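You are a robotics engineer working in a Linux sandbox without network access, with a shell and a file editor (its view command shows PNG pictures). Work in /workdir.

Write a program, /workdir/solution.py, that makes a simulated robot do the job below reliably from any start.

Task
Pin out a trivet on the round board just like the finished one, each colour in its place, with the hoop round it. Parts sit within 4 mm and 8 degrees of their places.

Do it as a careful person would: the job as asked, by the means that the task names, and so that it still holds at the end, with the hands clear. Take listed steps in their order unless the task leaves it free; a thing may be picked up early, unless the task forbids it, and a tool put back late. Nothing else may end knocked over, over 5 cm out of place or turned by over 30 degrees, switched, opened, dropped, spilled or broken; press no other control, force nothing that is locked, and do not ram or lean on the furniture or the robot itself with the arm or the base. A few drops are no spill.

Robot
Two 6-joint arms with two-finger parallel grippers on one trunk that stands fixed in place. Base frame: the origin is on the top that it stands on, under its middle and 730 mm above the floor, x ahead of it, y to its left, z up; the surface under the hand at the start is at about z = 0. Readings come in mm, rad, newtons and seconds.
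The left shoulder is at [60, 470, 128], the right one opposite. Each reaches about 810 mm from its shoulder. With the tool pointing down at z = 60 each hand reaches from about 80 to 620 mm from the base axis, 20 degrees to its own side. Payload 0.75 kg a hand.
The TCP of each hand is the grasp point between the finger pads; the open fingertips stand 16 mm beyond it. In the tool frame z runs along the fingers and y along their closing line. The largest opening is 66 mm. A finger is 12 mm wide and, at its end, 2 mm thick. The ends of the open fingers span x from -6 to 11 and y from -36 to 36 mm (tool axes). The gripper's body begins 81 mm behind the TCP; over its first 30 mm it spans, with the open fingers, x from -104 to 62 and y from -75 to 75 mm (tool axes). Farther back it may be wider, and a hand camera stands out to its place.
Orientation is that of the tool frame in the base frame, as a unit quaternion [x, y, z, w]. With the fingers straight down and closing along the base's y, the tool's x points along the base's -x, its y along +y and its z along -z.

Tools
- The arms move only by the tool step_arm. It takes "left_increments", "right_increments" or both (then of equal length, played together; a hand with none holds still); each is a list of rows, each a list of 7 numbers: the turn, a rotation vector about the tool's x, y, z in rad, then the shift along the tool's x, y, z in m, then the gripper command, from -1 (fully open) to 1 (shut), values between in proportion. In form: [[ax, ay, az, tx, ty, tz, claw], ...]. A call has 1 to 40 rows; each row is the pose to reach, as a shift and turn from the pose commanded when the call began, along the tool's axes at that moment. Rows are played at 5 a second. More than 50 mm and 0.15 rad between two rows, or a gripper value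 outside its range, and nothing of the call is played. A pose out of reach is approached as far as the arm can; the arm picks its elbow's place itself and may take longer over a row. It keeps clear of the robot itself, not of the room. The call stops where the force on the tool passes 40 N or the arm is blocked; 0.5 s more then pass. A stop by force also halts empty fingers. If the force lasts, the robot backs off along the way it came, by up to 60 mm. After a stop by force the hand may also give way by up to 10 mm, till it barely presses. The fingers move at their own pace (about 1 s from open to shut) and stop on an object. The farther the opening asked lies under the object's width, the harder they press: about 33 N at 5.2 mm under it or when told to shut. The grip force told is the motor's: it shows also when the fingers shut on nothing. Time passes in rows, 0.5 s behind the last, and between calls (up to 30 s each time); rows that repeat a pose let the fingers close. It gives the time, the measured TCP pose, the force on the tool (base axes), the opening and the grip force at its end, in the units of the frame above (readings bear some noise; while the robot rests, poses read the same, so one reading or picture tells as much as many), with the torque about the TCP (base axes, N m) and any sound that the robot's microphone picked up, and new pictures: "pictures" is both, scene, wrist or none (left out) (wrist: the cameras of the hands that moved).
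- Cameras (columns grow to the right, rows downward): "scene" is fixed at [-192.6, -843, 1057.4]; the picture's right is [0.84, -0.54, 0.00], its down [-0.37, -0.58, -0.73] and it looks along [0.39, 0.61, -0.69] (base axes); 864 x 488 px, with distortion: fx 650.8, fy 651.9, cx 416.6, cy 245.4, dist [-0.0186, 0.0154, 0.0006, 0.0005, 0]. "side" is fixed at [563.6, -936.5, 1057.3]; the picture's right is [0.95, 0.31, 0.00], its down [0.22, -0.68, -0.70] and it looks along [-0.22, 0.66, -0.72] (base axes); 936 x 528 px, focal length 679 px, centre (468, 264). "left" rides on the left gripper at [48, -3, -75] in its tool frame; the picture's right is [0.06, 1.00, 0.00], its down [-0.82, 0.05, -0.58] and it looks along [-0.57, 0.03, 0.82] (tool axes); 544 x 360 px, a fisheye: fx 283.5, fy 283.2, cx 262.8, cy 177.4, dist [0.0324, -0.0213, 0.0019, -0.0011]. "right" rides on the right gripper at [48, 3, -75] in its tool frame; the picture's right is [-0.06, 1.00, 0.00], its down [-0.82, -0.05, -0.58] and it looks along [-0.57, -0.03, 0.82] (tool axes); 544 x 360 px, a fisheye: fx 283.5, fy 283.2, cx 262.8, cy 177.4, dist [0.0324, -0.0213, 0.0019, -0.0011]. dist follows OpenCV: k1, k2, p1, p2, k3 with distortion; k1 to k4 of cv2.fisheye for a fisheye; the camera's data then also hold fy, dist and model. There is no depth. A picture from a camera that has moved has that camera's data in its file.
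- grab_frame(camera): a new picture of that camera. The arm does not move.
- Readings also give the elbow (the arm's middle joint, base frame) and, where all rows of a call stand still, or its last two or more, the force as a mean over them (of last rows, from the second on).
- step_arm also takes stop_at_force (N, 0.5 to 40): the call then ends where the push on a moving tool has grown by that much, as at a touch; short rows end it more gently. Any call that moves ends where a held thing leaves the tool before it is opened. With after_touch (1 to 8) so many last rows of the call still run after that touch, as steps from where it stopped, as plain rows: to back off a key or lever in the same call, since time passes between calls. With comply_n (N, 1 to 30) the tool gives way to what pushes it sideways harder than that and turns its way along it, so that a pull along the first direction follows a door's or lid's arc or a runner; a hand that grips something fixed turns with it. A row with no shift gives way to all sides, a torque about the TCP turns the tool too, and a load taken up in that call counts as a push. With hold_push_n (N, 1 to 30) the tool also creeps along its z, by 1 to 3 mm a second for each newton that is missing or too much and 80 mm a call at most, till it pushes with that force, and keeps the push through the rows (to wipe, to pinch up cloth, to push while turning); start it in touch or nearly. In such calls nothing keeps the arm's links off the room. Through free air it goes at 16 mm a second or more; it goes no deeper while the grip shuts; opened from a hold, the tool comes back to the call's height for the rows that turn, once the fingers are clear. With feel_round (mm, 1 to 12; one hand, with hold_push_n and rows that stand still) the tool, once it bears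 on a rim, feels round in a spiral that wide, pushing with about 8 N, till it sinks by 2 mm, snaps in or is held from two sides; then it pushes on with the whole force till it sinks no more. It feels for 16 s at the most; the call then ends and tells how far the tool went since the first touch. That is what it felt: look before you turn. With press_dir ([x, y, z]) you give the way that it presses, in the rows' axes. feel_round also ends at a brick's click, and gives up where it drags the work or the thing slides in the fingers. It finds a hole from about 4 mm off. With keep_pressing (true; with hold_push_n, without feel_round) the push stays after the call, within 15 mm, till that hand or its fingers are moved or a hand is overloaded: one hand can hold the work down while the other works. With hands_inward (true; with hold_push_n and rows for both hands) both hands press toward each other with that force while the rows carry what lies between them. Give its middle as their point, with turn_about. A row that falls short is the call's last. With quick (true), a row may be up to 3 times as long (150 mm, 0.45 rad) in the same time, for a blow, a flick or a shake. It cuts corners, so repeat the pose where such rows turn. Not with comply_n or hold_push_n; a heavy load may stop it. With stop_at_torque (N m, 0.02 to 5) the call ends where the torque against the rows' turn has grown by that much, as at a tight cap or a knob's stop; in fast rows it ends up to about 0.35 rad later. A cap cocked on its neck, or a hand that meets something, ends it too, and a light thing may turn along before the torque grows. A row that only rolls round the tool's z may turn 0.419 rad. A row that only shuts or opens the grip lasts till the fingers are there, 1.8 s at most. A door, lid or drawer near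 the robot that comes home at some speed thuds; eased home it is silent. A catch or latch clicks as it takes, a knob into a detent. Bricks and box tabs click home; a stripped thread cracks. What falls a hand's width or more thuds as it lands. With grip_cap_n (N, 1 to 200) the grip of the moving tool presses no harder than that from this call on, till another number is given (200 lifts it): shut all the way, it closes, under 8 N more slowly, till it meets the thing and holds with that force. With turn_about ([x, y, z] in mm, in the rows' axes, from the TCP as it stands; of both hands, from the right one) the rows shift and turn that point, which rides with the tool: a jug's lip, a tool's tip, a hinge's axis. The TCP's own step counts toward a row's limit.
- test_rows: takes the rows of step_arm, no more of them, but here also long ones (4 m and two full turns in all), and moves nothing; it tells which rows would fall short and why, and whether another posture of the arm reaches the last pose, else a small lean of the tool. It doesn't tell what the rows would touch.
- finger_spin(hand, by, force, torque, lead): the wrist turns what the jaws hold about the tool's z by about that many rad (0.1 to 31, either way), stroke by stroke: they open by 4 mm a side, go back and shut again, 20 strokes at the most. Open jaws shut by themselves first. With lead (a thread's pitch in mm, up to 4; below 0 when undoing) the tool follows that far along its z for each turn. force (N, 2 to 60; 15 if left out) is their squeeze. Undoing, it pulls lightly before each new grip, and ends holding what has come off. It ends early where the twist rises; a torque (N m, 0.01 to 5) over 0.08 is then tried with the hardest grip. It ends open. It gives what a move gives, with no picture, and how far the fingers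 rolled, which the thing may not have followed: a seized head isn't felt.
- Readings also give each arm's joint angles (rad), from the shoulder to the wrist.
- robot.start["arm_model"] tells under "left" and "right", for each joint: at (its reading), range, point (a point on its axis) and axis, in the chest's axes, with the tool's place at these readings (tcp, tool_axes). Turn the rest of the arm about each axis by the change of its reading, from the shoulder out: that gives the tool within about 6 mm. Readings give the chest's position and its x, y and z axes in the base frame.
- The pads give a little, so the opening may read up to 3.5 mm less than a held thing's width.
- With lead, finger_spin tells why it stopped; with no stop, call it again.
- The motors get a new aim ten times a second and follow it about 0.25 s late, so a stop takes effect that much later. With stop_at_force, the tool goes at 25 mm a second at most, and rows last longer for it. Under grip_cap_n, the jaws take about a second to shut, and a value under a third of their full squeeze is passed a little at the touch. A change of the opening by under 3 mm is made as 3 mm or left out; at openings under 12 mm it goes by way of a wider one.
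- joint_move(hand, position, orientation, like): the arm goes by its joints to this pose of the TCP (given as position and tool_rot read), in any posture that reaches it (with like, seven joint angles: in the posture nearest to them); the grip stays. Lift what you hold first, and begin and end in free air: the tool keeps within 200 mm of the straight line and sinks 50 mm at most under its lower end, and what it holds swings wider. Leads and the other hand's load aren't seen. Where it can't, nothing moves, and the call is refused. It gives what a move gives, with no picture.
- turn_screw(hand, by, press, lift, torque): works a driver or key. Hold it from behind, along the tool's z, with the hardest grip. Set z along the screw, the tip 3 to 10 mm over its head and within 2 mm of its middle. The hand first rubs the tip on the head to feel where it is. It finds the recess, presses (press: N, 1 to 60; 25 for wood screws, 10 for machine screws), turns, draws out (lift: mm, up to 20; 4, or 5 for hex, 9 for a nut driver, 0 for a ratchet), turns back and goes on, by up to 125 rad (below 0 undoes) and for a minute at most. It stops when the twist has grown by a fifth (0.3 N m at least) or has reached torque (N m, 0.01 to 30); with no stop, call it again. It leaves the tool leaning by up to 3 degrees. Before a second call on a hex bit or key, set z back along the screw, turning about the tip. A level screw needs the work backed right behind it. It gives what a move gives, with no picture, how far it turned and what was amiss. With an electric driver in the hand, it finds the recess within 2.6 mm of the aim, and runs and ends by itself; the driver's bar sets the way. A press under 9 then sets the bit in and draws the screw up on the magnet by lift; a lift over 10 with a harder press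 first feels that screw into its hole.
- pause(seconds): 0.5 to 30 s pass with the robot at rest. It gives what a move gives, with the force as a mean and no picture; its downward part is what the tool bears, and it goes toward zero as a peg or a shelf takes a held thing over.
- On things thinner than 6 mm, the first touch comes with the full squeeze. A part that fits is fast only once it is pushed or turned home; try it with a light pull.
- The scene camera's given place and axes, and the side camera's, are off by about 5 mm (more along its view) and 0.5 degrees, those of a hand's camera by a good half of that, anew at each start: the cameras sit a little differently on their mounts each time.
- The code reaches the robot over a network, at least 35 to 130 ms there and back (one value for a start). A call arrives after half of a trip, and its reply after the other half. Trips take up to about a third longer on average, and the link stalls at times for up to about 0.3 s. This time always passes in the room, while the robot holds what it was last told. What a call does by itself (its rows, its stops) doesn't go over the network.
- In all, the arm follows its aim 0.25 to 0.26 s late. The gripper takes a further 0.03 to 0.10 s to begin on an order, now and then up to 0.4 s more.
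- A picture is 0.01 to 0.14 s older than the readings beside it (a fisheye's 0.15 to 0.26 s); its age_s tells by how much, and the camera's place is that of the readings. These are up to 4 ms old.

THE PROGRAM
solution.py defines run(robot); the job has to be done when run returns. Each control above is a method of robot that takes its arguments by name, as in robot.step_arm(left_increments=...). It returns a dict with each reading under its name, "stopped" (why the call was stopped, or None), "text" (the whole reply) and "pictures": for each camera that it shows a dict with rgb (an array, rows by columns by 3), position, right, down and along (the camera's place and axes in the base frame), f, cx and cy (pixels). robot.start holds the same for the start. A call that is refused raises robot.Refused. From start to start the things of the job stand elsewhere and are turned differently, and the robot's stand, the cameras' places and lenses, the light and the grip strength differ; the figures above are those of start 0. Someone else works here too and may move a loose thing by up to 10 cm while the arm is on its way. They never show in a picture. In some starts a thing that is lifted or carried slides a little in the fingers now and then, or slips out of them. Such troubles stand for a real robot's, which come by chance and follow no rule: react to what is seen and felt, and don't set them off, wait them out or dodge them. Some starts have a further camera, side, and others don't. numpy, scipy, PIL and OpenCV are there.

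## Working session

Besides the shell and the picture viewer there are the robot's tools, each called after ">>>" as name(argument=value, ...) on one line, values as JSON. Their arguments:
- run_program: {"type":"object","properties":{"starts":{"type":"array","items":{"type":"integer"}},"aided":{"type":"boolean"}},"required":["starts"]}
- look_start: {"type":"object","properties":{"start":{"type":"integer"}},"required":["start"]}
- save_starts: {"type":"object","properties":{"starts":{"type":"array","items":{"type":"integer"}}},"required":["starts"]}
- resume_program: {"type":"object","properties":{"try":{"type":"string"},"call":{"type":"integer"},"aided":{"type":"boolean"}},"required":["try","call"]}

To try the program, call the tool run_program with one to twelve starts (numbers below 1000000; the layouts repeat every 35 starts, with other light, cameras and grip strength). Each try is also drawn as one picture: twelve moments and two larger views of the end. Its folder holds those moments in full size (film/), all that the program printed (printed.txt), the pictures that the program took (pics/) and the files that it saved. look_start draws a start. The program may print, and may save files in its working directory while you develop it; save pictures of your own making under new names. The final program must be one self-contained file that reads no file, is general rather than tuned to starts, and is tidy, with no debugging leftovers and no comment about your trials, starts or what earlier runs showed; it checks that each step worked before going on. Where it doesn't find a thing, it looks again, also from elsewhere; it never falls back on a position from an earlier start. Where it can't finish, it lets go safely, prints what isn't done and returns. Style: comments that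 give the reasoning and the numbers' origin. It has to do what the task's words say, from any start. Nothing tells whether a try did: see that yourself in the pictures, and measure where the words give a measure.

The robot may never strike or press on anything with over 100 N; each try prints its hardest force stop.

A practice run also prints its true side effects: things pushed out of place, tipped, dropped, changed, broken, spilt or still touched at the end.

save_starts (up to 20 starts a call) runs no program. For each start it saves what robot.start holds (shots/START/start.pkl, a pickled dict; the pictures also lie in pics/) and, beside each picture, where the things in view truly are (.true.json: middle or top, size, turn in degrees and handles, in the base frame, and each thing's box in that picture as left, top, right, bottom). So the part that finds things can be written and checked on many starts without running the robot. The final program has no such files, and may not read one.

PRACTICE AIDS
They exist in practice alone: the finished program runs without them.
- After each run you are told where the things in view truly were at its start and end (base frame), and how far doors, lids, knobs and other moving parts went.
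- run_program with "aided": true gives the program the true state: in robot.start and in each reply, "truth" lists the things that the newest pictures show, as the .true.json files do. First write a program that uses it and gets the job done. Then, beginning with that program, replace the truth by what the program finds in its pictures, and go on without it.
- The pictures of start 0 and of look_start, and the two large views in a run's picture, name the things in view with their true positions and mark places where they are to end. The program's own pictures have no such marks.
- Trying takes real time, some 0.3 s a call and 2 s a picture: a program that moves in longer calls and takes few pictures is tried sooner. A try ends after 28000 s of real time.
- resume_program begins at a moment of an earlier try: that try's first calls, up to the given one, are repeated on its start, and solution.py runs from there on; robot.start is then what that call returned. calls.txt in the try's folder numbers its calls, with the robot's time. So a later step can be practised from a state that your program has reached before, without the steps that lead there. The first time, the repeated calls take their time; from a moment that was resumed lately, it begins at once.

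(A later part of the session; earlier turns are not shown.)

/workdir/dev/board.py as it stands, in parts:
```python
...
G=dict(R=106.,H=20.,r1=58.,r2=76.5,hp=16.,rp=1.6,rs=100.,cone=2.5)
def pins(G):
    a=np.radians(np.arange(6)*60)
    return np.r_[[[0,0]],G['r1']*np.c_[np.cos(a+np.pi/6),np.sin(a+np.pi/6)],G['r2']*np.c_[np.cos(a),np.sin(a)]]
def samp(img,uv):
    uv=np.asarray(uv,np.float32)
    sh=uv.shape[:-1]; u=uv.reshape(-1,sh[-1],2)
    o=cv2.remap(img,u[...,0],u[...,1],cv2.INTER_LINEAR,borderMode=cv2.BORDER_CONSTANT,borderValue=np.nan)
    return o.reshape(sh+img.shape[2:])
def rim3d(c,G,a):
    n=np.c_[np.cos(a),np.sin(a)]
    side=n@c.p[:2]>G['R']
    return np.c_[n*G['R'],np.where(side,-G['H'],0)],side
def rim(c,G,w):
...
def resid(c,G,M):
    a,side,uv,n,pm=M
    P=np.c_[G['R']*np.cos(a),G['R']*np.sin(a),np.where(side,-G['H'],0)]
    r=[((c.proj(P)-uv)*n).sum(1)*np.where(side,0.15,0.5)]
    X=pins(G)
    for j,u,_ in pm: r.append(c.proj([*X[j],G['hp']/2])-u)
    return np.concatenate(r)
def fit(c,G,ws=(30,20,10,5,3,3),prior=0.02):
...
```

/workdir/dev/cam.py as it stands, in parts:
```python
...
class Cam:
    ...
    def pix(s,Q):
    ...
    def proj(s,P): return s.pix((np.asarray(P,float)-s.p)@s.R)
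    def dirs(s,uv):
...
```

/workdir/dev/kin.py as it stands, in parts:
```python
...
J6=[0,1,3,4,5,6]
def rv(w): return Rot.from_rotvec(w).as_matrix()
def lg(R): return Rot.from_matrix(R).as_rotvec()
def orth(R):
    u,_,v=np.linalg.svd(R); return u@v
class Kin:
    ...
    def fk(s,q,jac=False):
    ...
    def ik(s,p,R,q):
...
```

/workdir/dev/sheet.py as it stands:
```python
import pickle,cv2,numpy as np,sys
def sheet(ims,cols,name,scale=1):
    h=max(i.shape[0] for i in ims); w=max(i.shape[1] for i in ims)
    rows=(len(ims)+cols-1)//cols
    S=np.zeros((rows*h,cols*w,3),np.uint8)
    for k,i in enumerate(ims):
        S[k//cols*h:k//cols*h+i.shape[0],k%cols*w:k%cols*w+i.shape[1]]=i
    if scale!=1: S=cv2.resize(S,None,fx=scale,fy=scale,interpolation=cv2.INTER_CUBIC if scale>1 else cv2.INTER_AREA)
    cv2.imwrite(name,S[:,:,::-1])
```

```bash
cd /workdir; cat > dev/an4.py <<'E'
import sys,pickle; sys.path.insert(0,'dev')
from board import *
np.set_printoptions(precision=1,suppress=True,linewidth=220)
L=pickle.load(open(f'runs/005_start0/log.pkl','rb'))
h='left'; K=Kin(L[0][2],h)
for j in (0,5):
    I=[i for i,l in enumerate(L) if l[0]==f'j{j}']; I=[I[0]-1]+I
    q0=np.array(L[I[0]][2][h+'_joint angles'])[J6]
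    for i in I:
        r=L[i][2]; q=np.array(r[h+'_joint angles'])[J6]; p,R,J=K.fk(q,True)
        F=np.array(r[h+'_contact_force'])/1000; T=np.array(r[h+'_ft_torque'])
        print(i,r['time_s'],((q-q0)*1000).round().astype(int),'p-pc',r[h+'_position']-L[i][1]['cmd'][0],'tau',(J.T@np.r_[F,T]).round(2).tolist(),T)
E
python3 dev/an4.py
```

```text
2 6.0 [0 0 0 0 0 0] p-pc [-0.1  3.8 -0.9] tau [-0.18, 0.51, 3.15, 0.01, 1.97, 0.03] [0. 0. 0.]
3 6.8 [ 5  1 -3  2  2 -4] p-pc [ 0.2  3.1 -1.3] tau [-0.31, 0.3, 3.42, 0.03, 2.0, 0.08] [-0.3 -0.1  0.1]
4 7.6 [ 9  3 -5  0  2 -4] p-pc [ 0.2  2.7 -1.8] tau [-0.13, 0.83, 3.53, 0.07, 1.93, 0.05] [-0.2 -0.   0. ]
5 8.4 [14  3 -5  0  2 -2] p-pc [ 0.   2.7 -1.6] tau [-0.06, 1.01, 3.69, 0.13, 2.03, 0.02] [-0.2  0.1 -0. ]
6 9.2 [18  5 -5  0  2 -2] p-pc [ 0.3  2.5 -1.9] tau [-0.24, 0.71, 3.77, 0.02, 2.23, 0.06] [-0.1  0.   0.1]
7 10.0 [23  5 -7  0  2  0] p-pc [-0.2  2.2 -1.7] tau [0.12, 0.34, 2.49, 0.13, 1.43, 0.04] [-0.2 -0.   0. ]
8 10.8 [23  5 -7  6  2 -9] p-pc [ 0.6  2.7 -1.8] tau [-0.23, -0.09, 1.37, -0.19, 1.16, -0.05] [ 0.3  0.  -0. ]
9 11.6 [23  5 -7  6  2 -9] p-pc [-1.1  1.7 -1.7] tau [-0.01, 0.4, 2.22, 0.08, 1.21, 0.02] [-0.2 -0.   0. ]
10 12.4 [21  5 -7  6  2 -7] p-pc [-1.5  1.3 -1.8] tau [0.21, 0.83, 2.94, 0.21, 1.49, 0.06] [-0.3 -0.   0. ]
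11 13.2 [16  5 -9  6  2 -7] p-pc [-1.6  1.1 -1.6] tau [0.4, 1.06, 3.03, 0.18, 1.47, 0.01] [-0.2 -0.1  0. ]
12 14.0 [ 11   5  -9   4   2 -13] p-pc [-1.1  1.4 -1.5] tau [0.21, 0.4, 1.86, 0.09, 1.12, 0.01] [0. 0. 0.]
13 14.8 [11  7 -9  4  2 -9] p-pc [-1.9  0.7 -1.2] tau [0.4, 0.9, 2.95, 0.25, 1.45, 0.03] [-0.3 -0.1  0. ]
14 15.6 [  5   7 -10   4   3  -9] p-pc [-1.6  0.8 -1.3] tau [0.23, 0.82, 3.38, 0.15, 1.83, 0.01] [-0.2 -0.1  0. ]
15 16.4 [  2   7 -10   4   3  -9] p-pc [-1.5  0.7 -1.2] tau [0.32, 0.43, 1.93, 0.24, 1.01, 0.06] [-0.2 -0.   0. ]
16 17.2 [ -3   7 -10   4   3  -9] p-pc [-1.4  0.5 -1.2] tau [-0.11, 0.33, 1.72, 0.04, 0.91, 0.02] [-0.2 -0.   0. ]
17 18.0 [ -7   7 -10   4   3  -9] p-pc [-1.   0.6 -1.2] tau [0.12, 0.19, 1.53, 0.13, 1.0, 0.02] [0.  0.1 0. ]
18 18.8 [-12   7 -10   4   3  -9] p-pc [-0.7  1.  -1.1] tau [0.29, 0.08, 1.72, 0.14, 1.17, 0.01] [0. 0. 0.]
19 19.6 [-12   7 -10   4   3  -9] p-pc [ 0.9  1.8 -1.1] tau [0.13, -0.01, 1.94, 0.21, 1.32, 0.04] [-0.1  0.1  0. ]
20 20.4 [ -9   7 -12   2   3  -6] p-pc [ 1.2  1.8 -1.1] tau [-0.37, 0.05, 1.05, -0.02, 0.72, 0.05] [-0.   0.1  0. ]
21 21.2 [ -3   7 -12   2   3  -4] p-pc [ 1.1  1.6 -1.2] tau [-0.23, -0.04, 1.74, -0.0, 1.22, 0.03] [0.  0.1 0. ]
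22 22.0 [  0   7 -12   2   3  -6] p-pc [ 1.1  1.5 -1. ] tau [-0.46, 0.59, 1.54, -0.05, 0.9, 0.08] [0.1 0.1 0.1]
23 22.8 [  5   7 -12   2   3  -6] p-pc [ 0.9  1.5 -1.1] tau [-0.19, -0.46, 0.94, 0.05, 0.89, 0.07] [0.1 0.1 0.1]
24 23.6 [  9   7 -12   2   3  -4] p-pc [ 1.4  1.6 -1.2] tau [-0.7, -0.18, 1.21, -0.18, 0.97, 0.04] [0.1 0.1 0. ]
25 24.4 [ 14   7 -12   0   2  -4] p-pc [ 0.8  1.  -1.3] tau [-0.13, -0.11, 1.1, 0.05, 0.85, 0.05] [0.1 0.1 0. ]
26 25.2 [ 16   7 -12   0   2  -4] p-pc [ 1.2  1.5 -1. ] tau [-0.42, -0.03, 1.24, -0.08, 0.9, 0.04] [0.  0.1 0. ]
122 102.5 [0 0 0 0 0 0] p-pc [ 0.5 -0.  -1.8] tau [0.01, -0.46, -1.23, -0.09, -0.75, -0.04] [-0.1 -0.1 -0. ]
123 103.3 [0 0 2 0 0 0] p-pc [ 0.5  0.1 -1.9] tau [-0.05, -0.3, -1.37, -0.12, -0.93, -0.04] [-0.1 -0.2 -0. ]
124 104.1 [0 0 2 0 1 7] p-pc [ 0.1  0.7 -2.3] tau [-0.3, 0.05, 0.27, -0.15, -0.02, -0.02] [-0.2 -0.1 -0. ]
125 104.9 [0 0 2 0 1 7] p-pc [ 0.1  0.7 -2.3] tau [0.09, 0.08, 0.3, -0.03, -0.03, -0.05] [-0.2 -0.1 -0.1]
126 105.7 [ 0  0  2  0 10 10] p-pc [-0.4  2.  -2.5] tau [-0.34, 0.73, 2.06, -0.17, 0.91, -0.04] [-0.2 -0.2 -0. ]
127 106.5 [ 0  0  0  1  8 14] p-pc [-0.6  1.7 -2.5] tau [0.39, 0.13, 0.02, -0.0, 0.16, -0.08] [ 0.3  0.  -0.1]
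128 107.3 [ 0  0  0  1  8 14] p-pc [-0.6  1.6 -2.5] tau [-0.25, -0.38, -0.52, -0.2, 0.01, -0.05] [ 0.3  0.1 -0. ]
129 108.1 [ 0  0  0  3  8 14] p-pc [-0.6  1.6 -2.5] tau [0.32, -0.68, -0.59, -0.03, 0.01, -0.09] [ 0.2  0.  -0.1]
130 108.9 [ 0  0  0  1  8 14] p-pc [-0.6  1.6 -2.5] tau [0.07, 0.53, 1.61, 0.14, 0.77, 0.07] [-0.2 -0.   0.1]
131 109.7 [ 0  0  0  1  8 14] p-pc [-0.5  1.6 -2.4] tau [0.04, 0.48, 1.7, 0.11, 0.83, 0.04] [-0.2 -0.   0. ]
132 110.5 [0 0 0 1 8 8] p-pc [-0.5  1.5 -2.4] tau [-0.15, 0.4, 1.53, -0.02, 0.77, 0.05] [-0.1 -0.1  0.1]
133 111.3 [0 0 0 1 8 8] p-pc [-0.5  1.5 -2.3] tau [-0.26, 0.15, 0.91, -0.06, 0.43, 0.03] [-0.2 -0.1  0. ]
134 112.1 [0 0 0 1 8 3] p-pc [-0.8  1.5 -2.3] tau [0.55, 0.82, 1.73, 0.21, 0.75, 0.01] [-0.1 -0.1  0. ]
135 112.9 [ 0  0  0  1  8 -2] p-pc [-0.7  1.5 -2.3] tau [0.34, 0.5, 1.66, 0.13, 0.82, 0.03] [-0.1 -0.1  0. ]
136 113.7 [ 0  0  0  1 10 -2] p-pc [-0.7  1.4 -2.2] tau [-0.09, 0.35, 1.09, -0.03, 0.49, -0.02] [-0.1 -0.1 -0. ]
137 114.5 [ 0  0 -2  1 10 -7] p-pc [-0.7  1.4 -2.2] tau [0.2, 0.41, 1.49, 0.1, 0.75, 0.01] [-0.1 -0.1  0. ]
138 115.3 [  0   0  -2   1  10 -14] p-pc [-0.7  1.3 -2.1] tau [-0.06, 0.19, 0.84, -0.0, 0.54, 0.01] [0.1 0.  0. ]
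139 116.1 [  0   0  -2   1  10 -14] p-pc [-0.6  1.3 -2.1] tau [-0.59, -0.33, 0.84, -0.11, 0.73, 0.05] [0.  0.1 0. ]
140 116.9 [  0   0  -2   1  10 -14] p-pc [-0.6  1.3 -2.1] tau [0.01, 0.08, 1.08, 0.09, 0.77, 0.02] [0.1 0.1 0. ]
141 117.7 [ 0  0 -2  0  8 -4] p-pc [-0.3  1.4 -2.1] tau [-0.05, -0.45, 0.22, 0.06, 0.41, 0.02] [0.1 0.1 0. ]
142 118.5 [ 0  0 -2  0  8 -4] p-pc [-0.3  1.4 -2.2] tau [-0.3, -0.15, -0.29, 0.02, -0.06, 0.04] [0.  0.2 0. ]
143 119.3 [ 1  0 -2 -2  8  8] p-pc [ 0.2  1.5 -2.3] tau [-0.11, -0.56, -0.59, 0.11, -0.07, 0.07] [0.1 0.2 0.1]
144 120.1 [ 1  0 -2 -4  8  8] p-pc [ 0.2  1.5 -2.3] tau [-0.18, -0.45, -0.68, 0.02, -0.18, 0.02] [0.1 0.1 0. ]
145 120.9 [1 0 0 1 7 7] p-pc [-0.5  0.7 -2.3] tau [0.01, -1.05, -2.09, -0.1, -0.83, -0.03] [ 0.3  0.  -0. ]
146 121.7 [ 1  0  0  0  7 17] p-pc [-0.2  0.9 -2.3] tau [-0.02, -0.43, -0.92, 0.09, -0.46, 0.08] [-0.   0.1  0.1]
```

```bash
cd /workdir; sed -i "s/^G=dict.*/G=dict(R=107.,H=20.,r1=58.,r2=76.3,hp=19.5,rp=1.5,rs=101.,cone=2.5)/" dev/board.py; cat > dev/an5.py <<'E'
import sys,pickle; sys.path.insert(0,'dev')
from board import *
np.set_printoptions(precision=2,suppress=True,linewidth=220)
B=np.array([280,45,20.])
out={}
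for st in (0,7):
    L=pickle.load(open(f'runs/005_start{st}/log.pkl','rb'))
    for h in ('left','right'):
        K=Kin(L[0][2],h); V=[]; corr=np.eye(3); dp=np.zeros(3)
        for i,(tag,kw,r) in enumerate(L):
            if i==0 or kw['h']!=h or h not in r.get('pictures',{}) or tag.startswith('go[330'): continue
            best=None
            for tr in range(12):
                c=Cam(r['pictures'][h]); c.p=c.p-B; p0,R0=c.p.copy(),c.R.copy()
                c.p=c.p+dp; c.R=rv(np.random.randn(3)*0.04*(tr>0))@corr@c.R
                M=fit(c,G); rms=np.sqrt(np.mean(resid(c,G,M)**2)) if len(M[0]) else 9
                if len(M[4])>=4 and len(M[0])>30 and rms<0.4: best=c; break
            if best is None: print('fail',st,h,i); continue
            corr=c.R@R0.T; dp=c.p-p0
            V.append(dict(i=i,tag=tag,p0=p0+B,R0=R0,p=c.p+B,R=c.R,M=M,pic=r['pictures'][h],tcp=np.array(r[h+'_position']),Rt=Rot.from_quat(r[h+'_tool_rot']).as_matrix(),q=np.array(r[h+'_joint angles'])[J6],qc=kw['qc'],rms=rms))
        out[st,h]=(L[0][2]['arm_model'],V)
        print(st,h,len(V),np.mean([v['rms'] for v in V]))
pickle.dump(out,open('dev/cal.pkl','wb'))
for st in (0,7):
  for v in out[st,'left'][1][:54:2]:
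    # error of the fingertip point
    loc=v['R0'].T@(v['tcp']+v['Rt'][:,2]*16-v['p0'])
    print(v['tag'],((v['q']-out[st,'left'][1][0]['q'])*1000).round().astype(int),v['p']+v['R']@loc-v['tcp']-v['Rt'][:,2]*16,np.degrees(lg(v['R']@v['R0'].T)))
E
time python3 dev/an5.py
```

```text
0 left 79 0.25493319262240083
0 right 22 0.24218481658182886
fail 7 left 32
fail 7 left 33
fail 7 left 38
7 left 76 0.2636441597340609
7 right 22 0.253447714415983
go[280.0, 60.0, 110.0] [0 0 0 0 0 0] [-4.   -0.2   7.91] [-3.44  1.53  1.44]
j0 [18  5 -5  0  2 -2] [-2.6  -0.32  6.98] [-3.5   1.54  1.55]
j0 [23  5 -7  6  2 -9] [-3.79 -1.08  6.71] [-3.46  1.6   1.39]
j0 [-12   7 -10   4   3  -9] [-5.07 -1.91  6.55] [-3.43  1.49  1.33]
j0 [  5   7 -12   2   3  -6] [-2.5  -0.5   6.75] [-3.47  1.54  1.65]
j1 [ 18   7 -12   0  -2  -4] [-3.95 -0.67  6.7 ] [-3.29  1.67  1.44]
j1 [ 18  29 -12   0   0  -2] [-3.38 -2.05  9.19] [-3.86  1.4   1.39]
j1 [ 18  28 -12   4   2  -9] [-3.47 -1.01  6.04] [-3.37  1.58  1.43]
j1 [ 18   7 -10   6  -4 -11] [-3.65 -0.95  6.6 ] [-3.37  1.62  1.47]
j1 [ 18  15  -9   4   0 -11] [-3.19 -2.22 10.14] [-3.96  1.32  1.4 ]
j2 [ 16  17   2   7  -2 -16] [-3.79 -1.37  6.47] [-3.51  1.73  1.46]
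j2 [19 17 16 -1 -5  0] [-3.81 -1.46  6.01] [-3.36  1.61  1.53]
j2 [ 19  21 -19   0   3  -6] [-4.17 -0.54  5.65] [-3.39  1.59  1.42]
j2 [19 21 -9  2  3 -6] [-3.36 -2.17  7.03] [-3.75  1.46  1.39]
j3 [18 21  2  7  0 -6] [-2.82 -1.26  6.33] [-3.45  1.39  1.47]
j3 [18 21  5 25 -2 -6] [-3.02 -1.35  6.22] [-3.31  1.47  1.33]
j3 [18 22  7 11 -4 -7] [-3.62 -1.29  6.4 ] [-3.42  1.64  1.47]
j3 [ 18  22   7 -12   0  -4] [-3.61 -0.99  6.07] [-3.46  1.62  1.43]
j3 [18 22  7 18  0 -9] [-3.19 -1.26  6.46] [-3.34  1.46  1.41]
j4 [18 22  7 18 16 -4] [-3.63 -3.24  6.72] [-3.9   1.51  1.48]
j4 [18 22  7 18 21 -4] [-3.96 -1.54  6.1 ] [-3.4   1.63  1.49]
j4 [ 18  24   5  18 -12 -13] [-4.33 -0.75  6.3 ] [-3.29  1.9   1.48]
j4 [ 18  24   7  21  -4 -11] [-3.21 -1.76  6.4 ] [-3.52  1.57  1.48]
j5 [18 24  9 20  9 -7] [-3.81 -1.36  6.36] [-3.41  1.62  1.53]
j5 [18 24  7 21 17  7] [-3.81 -1.56  6.29] [-3.38  1.59  1.5 ]
j5 [18 24  7 21 17 -4] [-3.89 -1.42  6.18] [-3.37  1.64  1.6 ]
j5 [ 18  24   5  21  19 -21] [-4.18 -1.56  6.02] [-3.43  1.59  1.55]
go[280.0, 60.0, 110.0] [0 0 0 0 0 0] [-8.   -7.75  5.95] [-3.54 -1.47  2.41]
j0 [ 16   0   0   0 -11  -2] [-7.18 -7.96  6.09] [-3.64 -1.4   2.42]
j0 [ 25   1   0  -2 -11   0] [-8.5  -8.65  5.97] [-3.69 -1.44  2.31]
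j0 [-12   3  -3  -4 -11  -2] [-8.19 -8.05  6.26] [-3.67 -1.51  2.26]
j0 [  4   3  -3  -4 -11   0] [-6.98 -7.8   6.11] [-3.65 -1.48  2.42]
j1 [ 16   3  -1   0 -12  -9] [-7.85 -8.39  6.  ] [-3.67 -1.45  2.53]
j1 [16  7 -1  2 -9 -7] [-8.39 -8.63  5.76] [-3.58 -1.45  2.41]
j1 [ 16   5  -1   2 -11  -5] [-8.36 -8.63  5.96] [-3.63 -1.44  2.39]
j2 [ 16  14   4  -2 -14  -3] [-8.33 -8.88  6.27] [-3.66 -1.43  2.45]
j2 [ 16  15  23  -4 -14   0] [-7.95 -8.52  5.48] [-3.64 -1.43  2.4 ]
j2 [16 17  0 -2 -5  0] [-8.29 -8.1   4.96] [-3.63 -1.45  2.4 ]
j2 [ 16  19  -8  -2 -16   0] [-8.08 -8.21  5.79] [-3.58 -1.34  2.41]
j2 [ 16  19  12  -2 -16   0] [-8.18 -8.6   5.43] [-3.63 -1.45  2.43]
j3 [ 16  19  16   9 -16  -3] [-8.32 -8.69  5.63] [-3.59 -1.49  2.51]
j3 [ 16  19  16  19 -16  -5] [-8.21 -8.8   5.25] [-3.57 -1.5   2.59]
j3 [ 16  19  16 -14 -14  -2] [-8.22 -8.49  5.51] [-3.68 -1.39  2.32]
j3 [ 18  19  16  -5 -12   0] [-8.3  -8.56  5.37] [-3.63 -1.48  2.42]
j4 [ 18  19  16  14 -12  -5] [-8.12 -8.68  5.27] [-3.59 -1.48  2.51]
j4 [16 19 18 14  2 -5] [-8.01 -8.76  5.06] [-3.55 -1.48  2.48]
j4 [ 16  21  16  16 -11  -5] [-7.93 -8.67  5.25] [-3.6  -1.44  2.48]
j4 [ 16  21  16  16 -30  -5] [-8.   -8.7   5.61] [-3.57 -1.44  2.49]
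j4 [16 21 18 14 -5 -7] [-7.74 -8.65  5.29] [-3.62 -1.47  2.41]
j5 [16 21 18 12  3 12] [-7.97 -8.55  4.8 ] [-3.53 -1.49  2.48]
j5 [16 21 18 14 -2 16] [-8.03 -8.59  4.87] [-3.58 -1.46  2.47]
j5 [ 16  21  18  14   0 -12] [-8.01 -8.62  5.06] [-3.58 -1.46  2.45]
j5 [18 21 18 10 -2  0] [-8.11 -8.61  5.07] [-3.53 -1.48  2.43]
cal [ -75 -482  658  288 -396 -291] [-5.53 -5.58 10.23] [-3.22 -1.3   2.76]
real	0m20.008s
user	0m17.566s
sys	0m2.602s
```

```bash
cd /workdir; cat > dev/an6.py <<'E'
import sys,pickle; sys.path.insert(0,'dev')
from board import *; from sheet import sheet
np.set_printoptions(precision=2,suppress=True,linewidth=220)
B=np.array([280,45,20.])
out=pickle.load(open('dev/cal.pkl','rb'))
def screws(c,G):
    f=c.rgb.astype(np.float32); ch=(f[...,2]+10)/(f[...,0]+10); res=[]
    a=np.radians(np.arange(0,360,30))
    for j in range(6):
        xy=G['rs']*np.array([np.cos(j*np.pi/3),np.sin(j*np.pi/3)])
        g=np.arange(-4.5,4.51,.25); X,Y=np.meshgrid(g,g); m=np.hypot(X,Y)<4.5
        uv=c.proj(np.stack([X+xy[0],Y+xy[1],X*0+.5],-1)); v=samp(ch,uv); lum=samp(f.mean(2),uv)
        if not np.isfinite(v).all() or lum[m].min()<70: continue
        w=np.clip((v-np.percentile(v[m],15))/(np.percentile(v[m],85)-np.percentile(v[m],15)),.3,.7)-.3; w*=m
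        res.append((j,c.proj([xy[0]+(w*X).sum()/w.sum(),xy[1]+(w*Y).sum()/w.sum(),.5])))
    return res
for key in out:
    V=[v for v in out[key][1] if v['tag']=='cal']
    C=[]
    for v in V:
        c=Cam(v['pic']); c.p=v['p']-B; c.R=v['R']; C.append(c); v['S']=screws(c,G); v['M']=fit(c,G,ws=(3,))
    P0=[(c.p.copy(),c.R.copy()) for c in C]
    for free in (4,6,9):
        x0=np.array([107,76.3,9.75,0,101,0.5,0,0,0])
        def fn(x,parts=False):
            g=np.r_[x[:free],x0[free:]]; g[3]=0; r=[];ra=[];rb=[];rc=[]
            X=pins(dict(G,r2=g[1]))
            for k,(c,v) in enumerate(zip(C,V)):
                y=x[free+6*k:free+6+6*k]; c.p=P0[k][0]+y[:3]; c.R=rv(y[3:]/100)@P0[k][1]
                c.f=np.array([283.5,283.2])+g[6]; c.c=np.array([262.8,177.4])+g[7:9]
                a,side,uv,n,pm=v['M']
                P=np.c_[g[0]*np.cos(a),g[0]*np.sin(a),0*a]
                ra.append((((c.proj(P)-uv)*n).sum(1)*.5)[~side])
                rb+=[c.proj([*X[j],g[2]])-u for j,u,_ in pm]
                if free>4: rc+=[.5*(c.proj([g[4]*np.cos(j*np.pi/3),g[4]*np.sin(j*np.pi/3),g[5]])-u) for j,u in v['S']]
            if parts: return [np.median(np.abs(np.concatenate(t)))*1.48 for t in (ra,rb,rc) if len(t)]
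            return np.concatenate(ra+rb+rc)
        s=least_squares(fn,np.r_[x0[:free],np.zeros(6*len(V))],loss='soft_l1',f_scale=0.2,max_nfev=12)
        print(key,s.x[:free],np.array(fn(s.x,True)))
E
time python3 dev/an6.py
```

```text
(0, 'left') [ 107.3    76.32   11.3  -290.97] [0.07 0.15]
(0, 'left') [107.27  76.32  11.24  -3.6  101.1    1.77] [0.07 0.15 0.19]
(0, 'left') [107.16  76.27  10.49 -21.41 101.05   1.5   -5.08  -1.41 -10.63] [0.06 0.14 0.19]
(0, 'right') [ 107.3    76.34   11.4  -391.24] [0.08 0.17]
(0, 'right') [107.26  76.34  11.33 331.86 101.23   1.84] [0.09 0.18 0.26]
(0, 'right') [ 107.18   76.3    10.6  -117.12  101.21    1.59   -4.63    2.2   -10.59] [0.07 0.18 0.29]
(7, 'left') [  107.29    76.3     10.97 -1976.11] [0.09 0.21]
(7, 'left') [ 107.26   76.3    10.91 -331.61  101.1     1.71] [0.09 0.21 0.2 ]
(7, 'left') [107.11  76.23   9.89 190.47 101.05   1.37  -6.3   -0.72 -14.09] [0.09 0.18 0.21]
(7, 'right') [  107.18    76.35    11.06 -1448.9 ] [0.08 0.16]
(7, 'right') [  107.16    76.34    11.   -1494.93   100.98     1.96] [0.08 0.17 0.23]
(7, 'right') [107.13  76.31  10.56 144.08 100.95   1.87  -3.24   2.38  -8.52] [0.07 0.16 0.23]
real	1m6.156s
user	1m17.181s
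sys	0m0.251s
```

```bash
cd /workdir; python3 - <<'E'
import re
s=open('dev/board.py').read()
s=s.replace("G=dict(R=107.,H=20.,r1=58.,r2=76.3,hp=19.5","G=dict(R=107.25,H=20.,r1=58.,r2=76.3,hp=20.")
s=s.replace("np.where(side,-G['H'],0)","np.where(side,-G['H'],-1.1)")
open('dev/board.py','w').write(s)
E
python3 dev/an5.py | head -8; cat > dev/an7.py <<'E'
import sys,pickle; sys.path.insert(0,'dev')
from board import *
np.set_printoptions(precision=2,suppress=True,linewidth=220)
out=pickle.load(open('dev/cal.pkl','rb'))
for key,(am,V) in out.items():
    K=Kin({'arm_model':am},key[1]); V=[v for v in V if v['tag']=='cal']
    Rm=orth(np.mean([v['Rt'].T@v['R0'] for v in V],0)); pm=np.mean([v['Rt'].T@(v['p0']-v['tcp']) for v in V],0)
    qp=None
    for v in V:
        v['Rt']=v['R0']@Rm.T; v['q']=K.ik(v['tcp'],v['Rt'],v['q']); _,_,J=K.fk(v['q'],True)
        # gravity torque for a unit load 120 mm behind the tcp
        com=v['tcp']-v['Rt'][:,2]*120
        v['g']=-(J[2]+np.cross(J[3:].T,com-v['tcp'])[:,2])/500
        v['sg']=np.sign(v['q']-qp) if qp is not None else np.zeros(6); qp=v['q']
    for name,use in (('off',[]),('off+sag',['g']),('off+sag+back',['g','sg'])):
        def fn(x,raw=False):
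            r=[]
            for v in V:
                q=v['q']+x[:6]/100
                for k,u in enumerate(use): q=q+x[15+6*k:21+6*k]/100*v[u]
                p,R=K.fk(q); pc=p+R@(pm+x[6:9]); Rc=R@rv(x[9:12]/100)@Rm
                Rb=rv([0,0,x[14]/100]); B=np.array([280,45,20.])
                pt=B+Rb@(v['p']-B)+[0,0,x[12]]; Rt=Rb@v['R']
                pt=pt+[x[13],x[-1],0]
                tip=Rm.T@([0,0,16]-pm)
                r.append(np.r_[pt+Rt@tip-pc-Rc@tip,lg(Rt@Rc.T)*200])
            r=np.array(r)
            if raw: return r
            sig=np.r_[[5]*6,[3]*3,[.5]*3,5,5,.01,[3]*(6*len(use)),5]
            return np.r_[r.ravel()/.4,x/sig]
        s=least_squares(fn,np.zeros(16+6*len(use)),loss='soft_l1')
        r=fn(s.x,True)
        print(key,name,'rms mm',r[:,:3].std(0),'deg',np.degrees(r[:,3:].std(0)/200))
        print('    off deg',np.degrees(s.x[:6]/100),'cam',s.x[6:9],np.degrees(s.x[9:12]/100),'board z,x,y',s.x[[12,13,-1]],np.degrees(s.x[15:-1]/100))
E
time python3 dev/an7.py
```

```text
0 left 79 0.1607879118773339
0 right 22 0.20540408313686537
fail 7 left 32
fail 7 left 67
7 left 77 0.23461064763576348
7 right 22 0.22420248050450578
go[280.0, 60.0, 110.0] [0 0 0 0 0 0] [-3.41 -0.89  7.39] [-3.18  1.73  1.41]
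j0 [18  5 -5  0  2 -2] [-2.09 -1.08  6.44] [-3.22  1.72  1.58]
(0, 'left') off rms mm [0.56 0.55 0.59] deg [0.14 0.21 0.13]
    off deg [-0.96 -0.22  0.13  3.39 -1.88 -0.73] cam [-2.71 -1.82  0.89] [ 0.06 -0.01  0.02] board z,x,y [-2.98  4.41 -9.38] []
(0, 'left') off+sag rms mm [0.5  0.55 0.6 ] deg [0.11 0.18 0.13]
    off deg [-0.96  0.52 -0.03  3.39 -1.97 -0.74] cam [-2.79 -2.02  2.2 ] [ 0.05 -0.13  0.02] board z,x,y [ -5.45   4.79 -10.34] [ 0.   -0.58  0.09  2.99  0.45  0.  ]
(0, 'left') off+sag+back rms mm [0.45 0.51 0.57] deg [0.1  0.17 0.13]
    off deg [-0.97  0.43 -0.02  3.43 -1.93 -0.74] cam [-2.86 -1.99  1.45] [ 0.05 -0.15  0.02] board z,x,y [ -4.39   4.93 -10.42] [-0.   -0.45 -0.08  1.12  1.78  0.   -0.04 -0.04 -0.02 -0.14  0.05 -0.09]
(0, 'right') off rms mm [0.48 0.44 0.63] deg [0.1  0.17 0.14]
    off deg [ 1.88  0.68 -0.38 -6.31 -0.27 -1.14] cam [-2.47 -0.2  -0.88] [ 0.14 -0.25 -0.01] board z,x,y [-1.85  3.77 -8.41] []
(0, 'right') off+sag rms mm [0.48 0.45 0.64] deg [0.09 0.15 0.14]
    off deg [ 1.88  0.95 -0.   -6.32 -0.33 -1.13] cam [-2.42 -0.2   0.12] [ 0.17 -0.32 -0.01] board z,x,y [-3.4   4.08 -7.9 ] [-0.   -0.15 -0.8   1.29  2.78 -0.  ]
(0, 'right') off+sag+back rms mm [0.41 0.4  0.63] deg [0.09 0.1  0.13]
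    off deg [ 1.86  0.89  0.4  -6.3  -0.29 -1.14] cam [-2.32 -0.18  0.38] [ 0.14 -0.39 -0.01] board z,x,y [-3.2   4.18 -8.36] [ 0.   -0.18 -1.38  0.55  4.06 -0.   -0.01 -0.03 -0.07 -0.13 -0.01 -0.09]
(7, 'left') off rms mm [0.41 0.41 0.47] deg [0.11 0.14 0.12]
    off deg [-0.17  0.8  -1.14 -0.1  -3.33  2.4 ] cam [-0.02 -0.23  0.02] [-0.11  0.08 -0.02] board z,x,y [-1.72 16.69 -6.52] []
(7, 'left') off+sag rms mm [0.41 0.41 0.44] deg [0.1  0.13 0.12]
    off deg [-0.17  0.76 -0.31 -0.11 -3.35  2.4 ] cam [ 0.08 -0.24  0.77] [-0.11  0.04 -0.02] board z,x,y [-2.55 16.7  -6.47] [-0.    0.04 -1.4   1.29  2.37  0.  ]
(7, 'left') off+sag+back rms mm [0.35 0.34 0.39] deg [0.1  0.11 0.12]
    off deg [-0.12  0.8  -0.38 -0.09 -3.33  2.45] cam [ 0.04 -0.39  1.21] [-0.11  0.02 -0.02] board z,x,y [-2.95 16.6  -7.18] [-0.    0.09 -1.49  0.11  3.4   0.   -0.01  0.01  0.05 -0.1   0.07 -0.04]
(7, 'right') off rms mm [0.53 0.6  0.57] deg [0.11 0.17 0.14]
    off deg [ 1.37  0.44  0.16 -5.07  0.75 -0.71] cam [-2.23 -0.58 -1.78] [ 0.12  0.25 -0.  ] board z,x,y [-2.9  -1.45 -8.33] []
(7, 'right') off+sag rms mm [0.54 0.61 0.57] deg [0.1  0.15 0.14]
    off deg [ 1.38  0.71  0.54 -5.09  0.71 -0.7 ] cam [-2.17 -0.54 -0.8 ] [ 0.14  0.17 -0.  ] board z,x,y [-4.44 -1.28 -8.03] [ 0.   -0.17 -0.72  1.69  1.54  0.  ]
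(7, 'right') off+sag+back rms mm [0.49 0.42 0.57] deg [0.1  0.13 0.12]
    off deg [ 1.28  0.3   1.03 -5.06  0.75 -0.79] cam [-2.1  -0.75 -1.5 ] [ 0.12  0.13 -0.  ] board z,x,y [-2.65 -0.88 -9.52] [-0.   -0.04 -1.15  0.72  2.92  0.   -0.01 -0.06 -0.13 -0.11 -0.07 -0.07]
real	0m28.214s
user	0m28.048s
sys	0m0.117s
```

```bash
cd /workdir; python3 -c "
import sys; sys.path.insert(0,'dev')
from sheet import *
L=pickle.load(open('runs/004_start0/log.pkl','rb'))
def im(i): return list(L[i][2]['pictures'].values())[0]['rgb']
ims=[]
for i in (23,24):
    a=(255*(im(i)/255.)**0.55).astype(np.uint8)[90:360]
    a=cv2.resize(a,None,fx=3,fy=3,interpolation=cv2.INTER_CUBIC)
    for x in range(0,544,50): a[::6,x*3+1]=(255,0,0); cv2.putText(a,str(x),(x*3+3,12),0,.4,(0,0,255))
    for y in range(100,360,50): a[(y-90)*3+1,::6]=(255,0,0); cv2.putText(a,str(y),(3,(y-90)*3-2),0,.4,(0,0,255))
    ims.append(a)
sheet(ims,1,'dev/a.png')
"
```

```text
(no output)
```

View /workdir/dev/a.png

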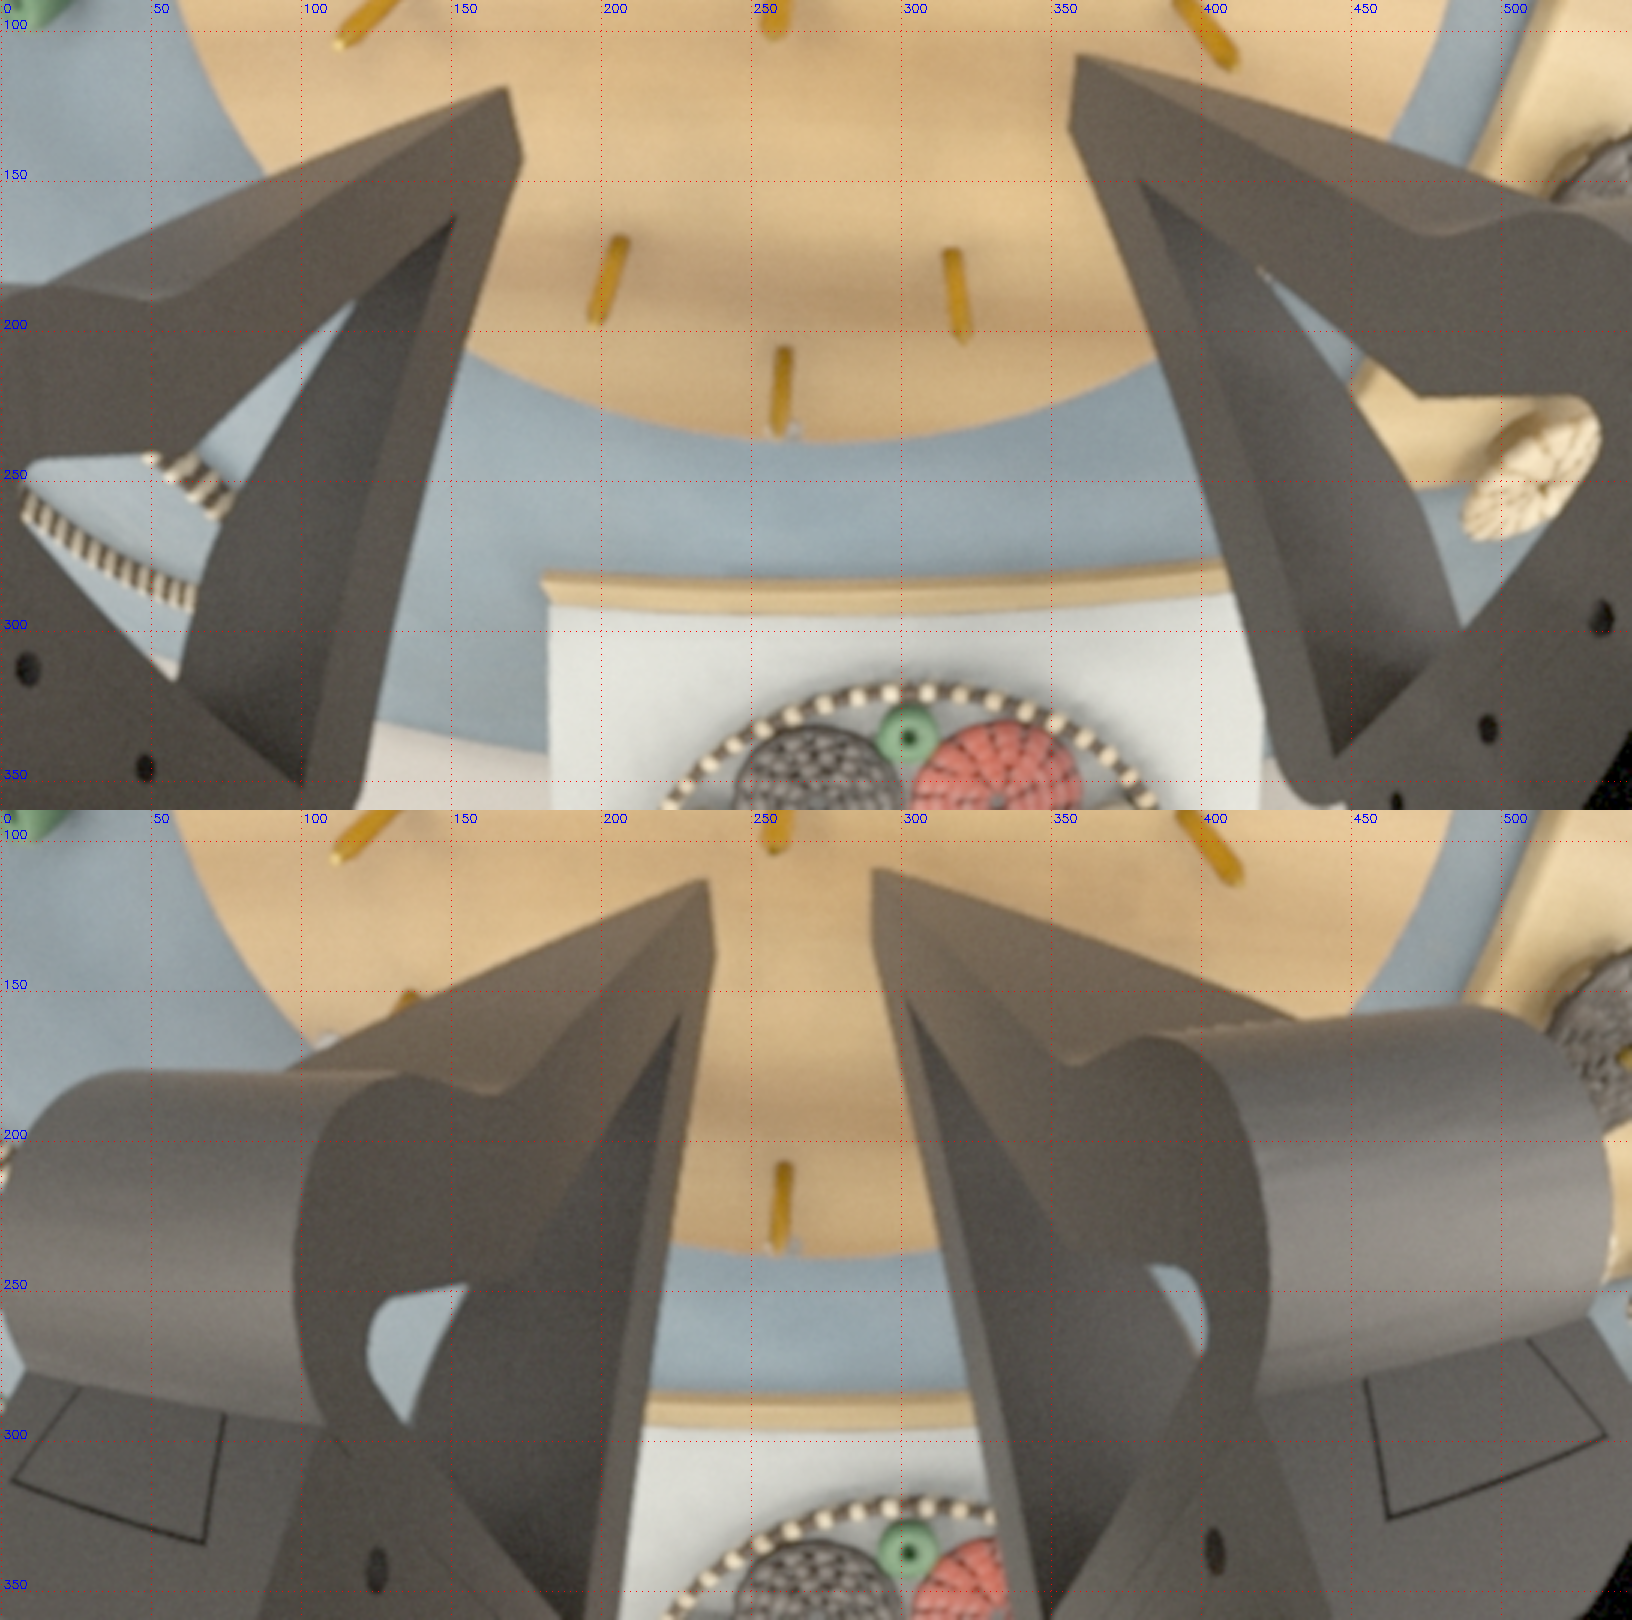

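```bash
cd /workdir; cat > dev/an8.py <<'E'
import sys,pickle; sys.path.insert(0,'dev')
from board import *
np.set_printoptions(precision=2,suppress=True,linewidth=220)
L=pickle.load(open('runs/004_start0/log.pkl','rb'))
r=L[23][2]; c=Cam(r['pictures']['right']); Rt=Rot.from_quat(r['right_tool_rot']).as_matrix()
Rm=Rt.T@c.R; print(Rm.T, Rt.T@(c.p-r['right_position']))
for i in (23,27,28,29,30):
    r=L[i][2]; c=Cam(r['pictures']['right']); Rt=Rot.from_quat(r['right_tool_rot']).as_matrix(); print(np.degrees(lg(Rt.T@c.R@Rm.T)))
Rm=rv(np.radians([0.14,-0.25,0]))@Rm
def tri(obs):
    # point (x,y0,z) on the finger; obs: (pixel, side, width)
    def fn(P): return np.concatenate([c.pix(Rm.T@(np.array([P[0],s*(P[1]+w/2),P[2]])-[45.5,cy,-76.9]))-u for u,s,w in obs])
    o=least_squares(fn,[0,0,0]); return o.x,o.fun
for cy in (1.6,2.0,2.5):
  print('A',tri([((168.5,118.5),-1,66),((358.5,107.5),1,66),((235.5,112.5),-1,18.2),((290.5,109),1,18.2)]))
  print('B',tri([((174,142),-1,66),((356,132.5),1,66),((238,137.5),-1,18.2),((290,134),1,18.2)]))
cy=2
print('hole tip',tri([((151,161),-1,66),((379,149),1,66),((226.5,157),-1,18.2),((302,153),1,18.2)]))
print('notch',tri([((55,190),-1,66),((476,168),1,66),((164,185),-1,18.2),((358,175),1,18.2)]))
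print('hole base',tri([((101,353),-1,66),((445,342),1,66)]))
def ony(u,y):
    d=Rm@c.dirs(np.array(u,float)); o=np.array([45.5,cy,-76.9]); return o+d*(y-o[1])/d[1]
for u in [(155,207),(139,273),(124,330),(120,355)]: print(ony(u,-33))
for u in [(385,208),(407,273),(421,325)]: print(ony(u,33))
for u in [(223,233),(215,283),(206,358)]: print(ony(u,-9.1))
for u in [(313,235),(323,283),(334,343)]: print(ony(u,9.1))
# outer edge
def edge(P):
    o=[]
    for u,s,w in [((87,149),-1,66),((15,185),-1,66),((465,137),1,66),((518,154),1,66),((140,153),-1,18.2),((95,176),-1,18.2),((380,140),1,18.2),((432,159),1,18.2)]:
        t=np.linspace(0,1.3,2000)[:,None]; Q=np.array([P[0],P[1],16])*(1-t)+t*np.array([P[2],P[3],-40])
        Q[:,1]=s*(Q[:,1]+w/2); d=np.linalg.norm(c.pix((Q-[45.5,cy,-76.9])@Rm)-u,axis=1); o.append(d.min()); o.append(0*t[d.argmin(),0])
    return np.r_[o,(P[0]-4.5),(P[1]-.7)]
o=least_squares(edge,[4.5,.7,12,30],diff_step=1e-2); print(o.x,o.fun[::2])
E
python3 dev/an8.py
```

```text
[[-0.06  1.   -0.  ]
 [-0.82 -0.05 -0.58]
 [-0.57 -0.03  0.82]] [ 48.1    1.67 -75.95]
[0. 0. 0.]
[0.04 0.06 0.08]
[-0.04  0.02  0.09]
[-0.06 -0.02  0.05]
[-0.04  0.07  0.1 ]
A (array([ 9.78,  0.05, 12.05]), array([ 1.76, -0.67,  2.34,  0.28,  2.17, -0.33,  1.68,  0.28]))
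B (array([ 0.52, -0.1 , 11.54]), array([ 1.63, -0.4 ,  2.23, -0.15,  2.67, -0.4 ,  2.14,  0.49]))
A (array([ 9.66,  0.13, 12.34]), array([ 0.82, -0.57,  1.16,  0.29,  0.89, -0.24,  0.63,  0.33]))
B (array([ 0.38, -0.03, 11.81]), array([ 0.71, -0.32,  1.1 , -0.12,  1.45, -0.32,  1.12,  0.53]))
A (array([ 9.41,  0.28, 12.98]), array([-0.23, -0.46, -0.38,  0.3 , -0.77, -0.12, -0.55,  0.38]))
B (array([ 0.08,  0.11, 12.41]), array([-0.32, -0.24, -0.38, -0.09, -0.15, -0.23, -0.02,  0.58]))
hole tip (array([ 3.5 ,  1.87, -6.19]), array([ 0.97,  0.09,  1.3 ,  0.8 ,  1.01, -0.66,  0.71, -0.39]))
notch (array([ 20.06,   6.36, -41.67]), array([ 0.34, -0.87,  0.61,  1.28,  0.57, -0.69,  0.44,  0.19]))
hole base (array([-15.79,   7.02, -59.  ]), array([ 0.1 , -0.44,  0.12,  0.42]))
[ -5.74 -33.   -17.13]
[-10.28 -33.   -37.79]
[-11.72 -33.   -53.51]
[-12.97 -33.   -59.46]
[ -6.5   33.   -21.16]
[ -9.44  33.   -41.52]
[-11.59  33.   -54.66]
[  2.27  -9.1  -35.63]
[  3.03  -9.1  -48.8 ]
[  2.83  -9.1  -62.87]
[  5.62   9.1  -40.34]
[  7.38   9.1  -52.41]
[  8.65   9.1  -63.1 ]
[ 7.43  1.37 21.16 21.37] [0.94 3.23 1.09 2.15 1.16 0.41 0.58 0.14 2.93]
```

```bash
cd /workdir; cat > dev/an9.py <<'E'
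import sys,pickle; sys.path.insert(0,'dev')
from board import *; from sheet import sheet
np.set_printoptions(precision=2,suppress=True,linewidth=220)
L=pickle.load(open('runs/004_start0/log.pkl','rb'))
def mount(r,h):
    c=Cam(r['pictures'][h]); Rt=Rot.from_quat(r[h+'_tool_rot']).as_matrix(); return c,Rt.T@c.R
# outline: outer end, A', A, B, inner end
F0=np.array([[20,21,-40],[9.5,1.2,12.5],[9.5,0,12.5],[0.2,0,12.5],[-10,2,-40.]])
SEG=[(1,0,.05,.75),(2,3,.25,.75),(3,4,.05,.8)]
def pts(F,w,dt=0):
    o=[]
    for s in(-1,1):
        for a,b,t0,t1 in SEG:
            t=np.linspace(t0,t1,12)[:,None]+dt*(1 if a!=1 else -1)*-s; Q=F[a]*(1-t)+F[b]*t; Q[:,1]=s*(Q[:,1]+w/2); o.append(Q)
    return np.concatenate(o)
def meas(c,Rm,pm,F,w,W):
    uv=c.pix((pts(F,w)-pm)@Rm); t=c.pix((pts(F,w,1e-3)-pm)@Rm)-uv; t/=np.linalg.norm(t,axis=1)[:,None]; n=np.c_[t[:,1],-t[:,0]]
    s=np.arange(-W-1,W+1.01,.5); f=cv2.GaussianBlur(c.rgb.astype(np.float32).mean(2),(0,0),.7)
    pr=np.mean([samp(f,uv[:,None]+n[:,None]*s[:,None]+k*t[:,None]) for k in(-1,0,1)],0)
    g=np.nan_to_num(pr[:,4:]-pr[:,:-4]); k=np.clip(g.argmax(1),1,g.shape[1]-2); i=np.arange(len(uv))
    off=s[k+2]+.5*np.clip(.5*(g[i,k-1]-g[i,k+1])/np.minimum(g[i,k-1]-2*g[i,k]+g[i,k+1],-1e-6),-1,1)
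    return uv+n*off[:,None],n,g[i,k]>20
c0,Rm=mount(L[23][2],'right'); Rm=rv(np.radians([0.14,-0.25,0]))@Rm
F=F0.copy(); pm=np.array([45.5,2.3,-76.9])
for W in (8,4,3,2):
    M=[(meas(Cam(L[i][2]['pictures']['right']),Rm,pm,F,w,W),w) for i,w in((23,66),(6,66),(28,66),(24,18.2))]
    def un(x): return np.array([[x[0],x[1],-40],[x[2],x[3],x[4]],[x[2],0,x[4]],[x[5],0,x[4]],[x[6],x[7],-40]]),np.array([45.5,x[8],-76.9])
    def fn(x):
        F,pm=un(x); return np.concatenate([(((c0.pix((pts(F,w)-pm)@Rm)-u)*n).sum(1))[ok] for (u,n,ok),w in M]+[[.1*(x[3]-1)]])
    o=least_squares(fn,[20,21,9.5,1,12.5,.2,-10,2,2.3],loss='soft_l1',f_scale=.3); F,pm=un(o.x); print(W,len(o.fun),o.x,np.median(abs(o.fun)))
print(F)
for st,h,kin,dr in ((0,'left',[-2.71,-1.82,.89],[0.06,-0.01,0]),(0,'right',[-2.47,-0.2,-0.88],[.14,-.25,0]),(7,'left',[0,-.23,0],[-.11,.08,0]),(7,'right',[-2.23,-.58,-1.78],[.12,.25,0])):
    L=pickle.load(open(f'runs/005_start{st}/log.pkl','rb'))
    R=[l[2] for l in L if l[0]=='cal' and l[1]['h']==h]
    pk=np.mean([Rot.from_quat(r[h+'_tool_rot']).as_matrix().T@(r['pictures'][h]['position']-r[h+'_position']) for r in R],0)+kin
    res=[]
    for r in R[:5]:
        c,Rm=mount(r,h); Rm=rv(np.radians(dr))@Rm; pm=pk.copy()
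        for W in (12,6,3):
            u,n,ok=meas(c,Rm,pm,F,66,W)
            pm=least_squares(lambda p:(((c.pix((pts(F,66)-p)@Rm)-u)*n).sum(1))[ok],pm,loss='soft_l1',f_scale=.3).x
        res.append(pm)
    print(st,h,'kin',pk,'finger',np.mean(res,0),np.std(res,0))
E
python3 dev/an9.py
```

```text
8 288 [ 19.96  24.74   9.46   2.14  12.59  -0.26 -17.92   4.73   2.35] 0.14940664655845595
4 288 [ 19.73  25.91   9.48   2.1   12.61  -0.3  -19.49   5.32   2.35] 0.1346355362388093
3 287 [ 19.79  25.61   9.44   2.26  12.61  -0.3  -19.53   5.33   2.36] 0.12706172485469966
2 287 [ 19.77  25.7    9.46   2.19  12.61  -0.3  -19.54   5.33   2.36] 0.12499790612579756
[[ 19.77  25.7  -40.  ]
 [  9.46   2.19  12.61]
 [  9.46   0.    12.61]
 [ -0.3    0.    12.61]
 [-19.54   5.33 -40.  ]]
0 left kin [ 46.1   -4.68 -73.97] finger [ 46.39  -4.04 -74.75] [0.06 0.1  0.1 ]
0 right kin [ 45.6    2.28 -76.95] finger [ 45.71   2.74 -77.69] [0.54 0.51 1.51]
7 left kin [ 46.91  -2.97 -74.55] finger [ 47.45  -2.94 -75.45] [0.07 0.06 0.05]
7 right kin [ 44.79   2.47 -77.36] finger [ 44.7    2.63 -77.79] [0.12 0.11 0.07]
```

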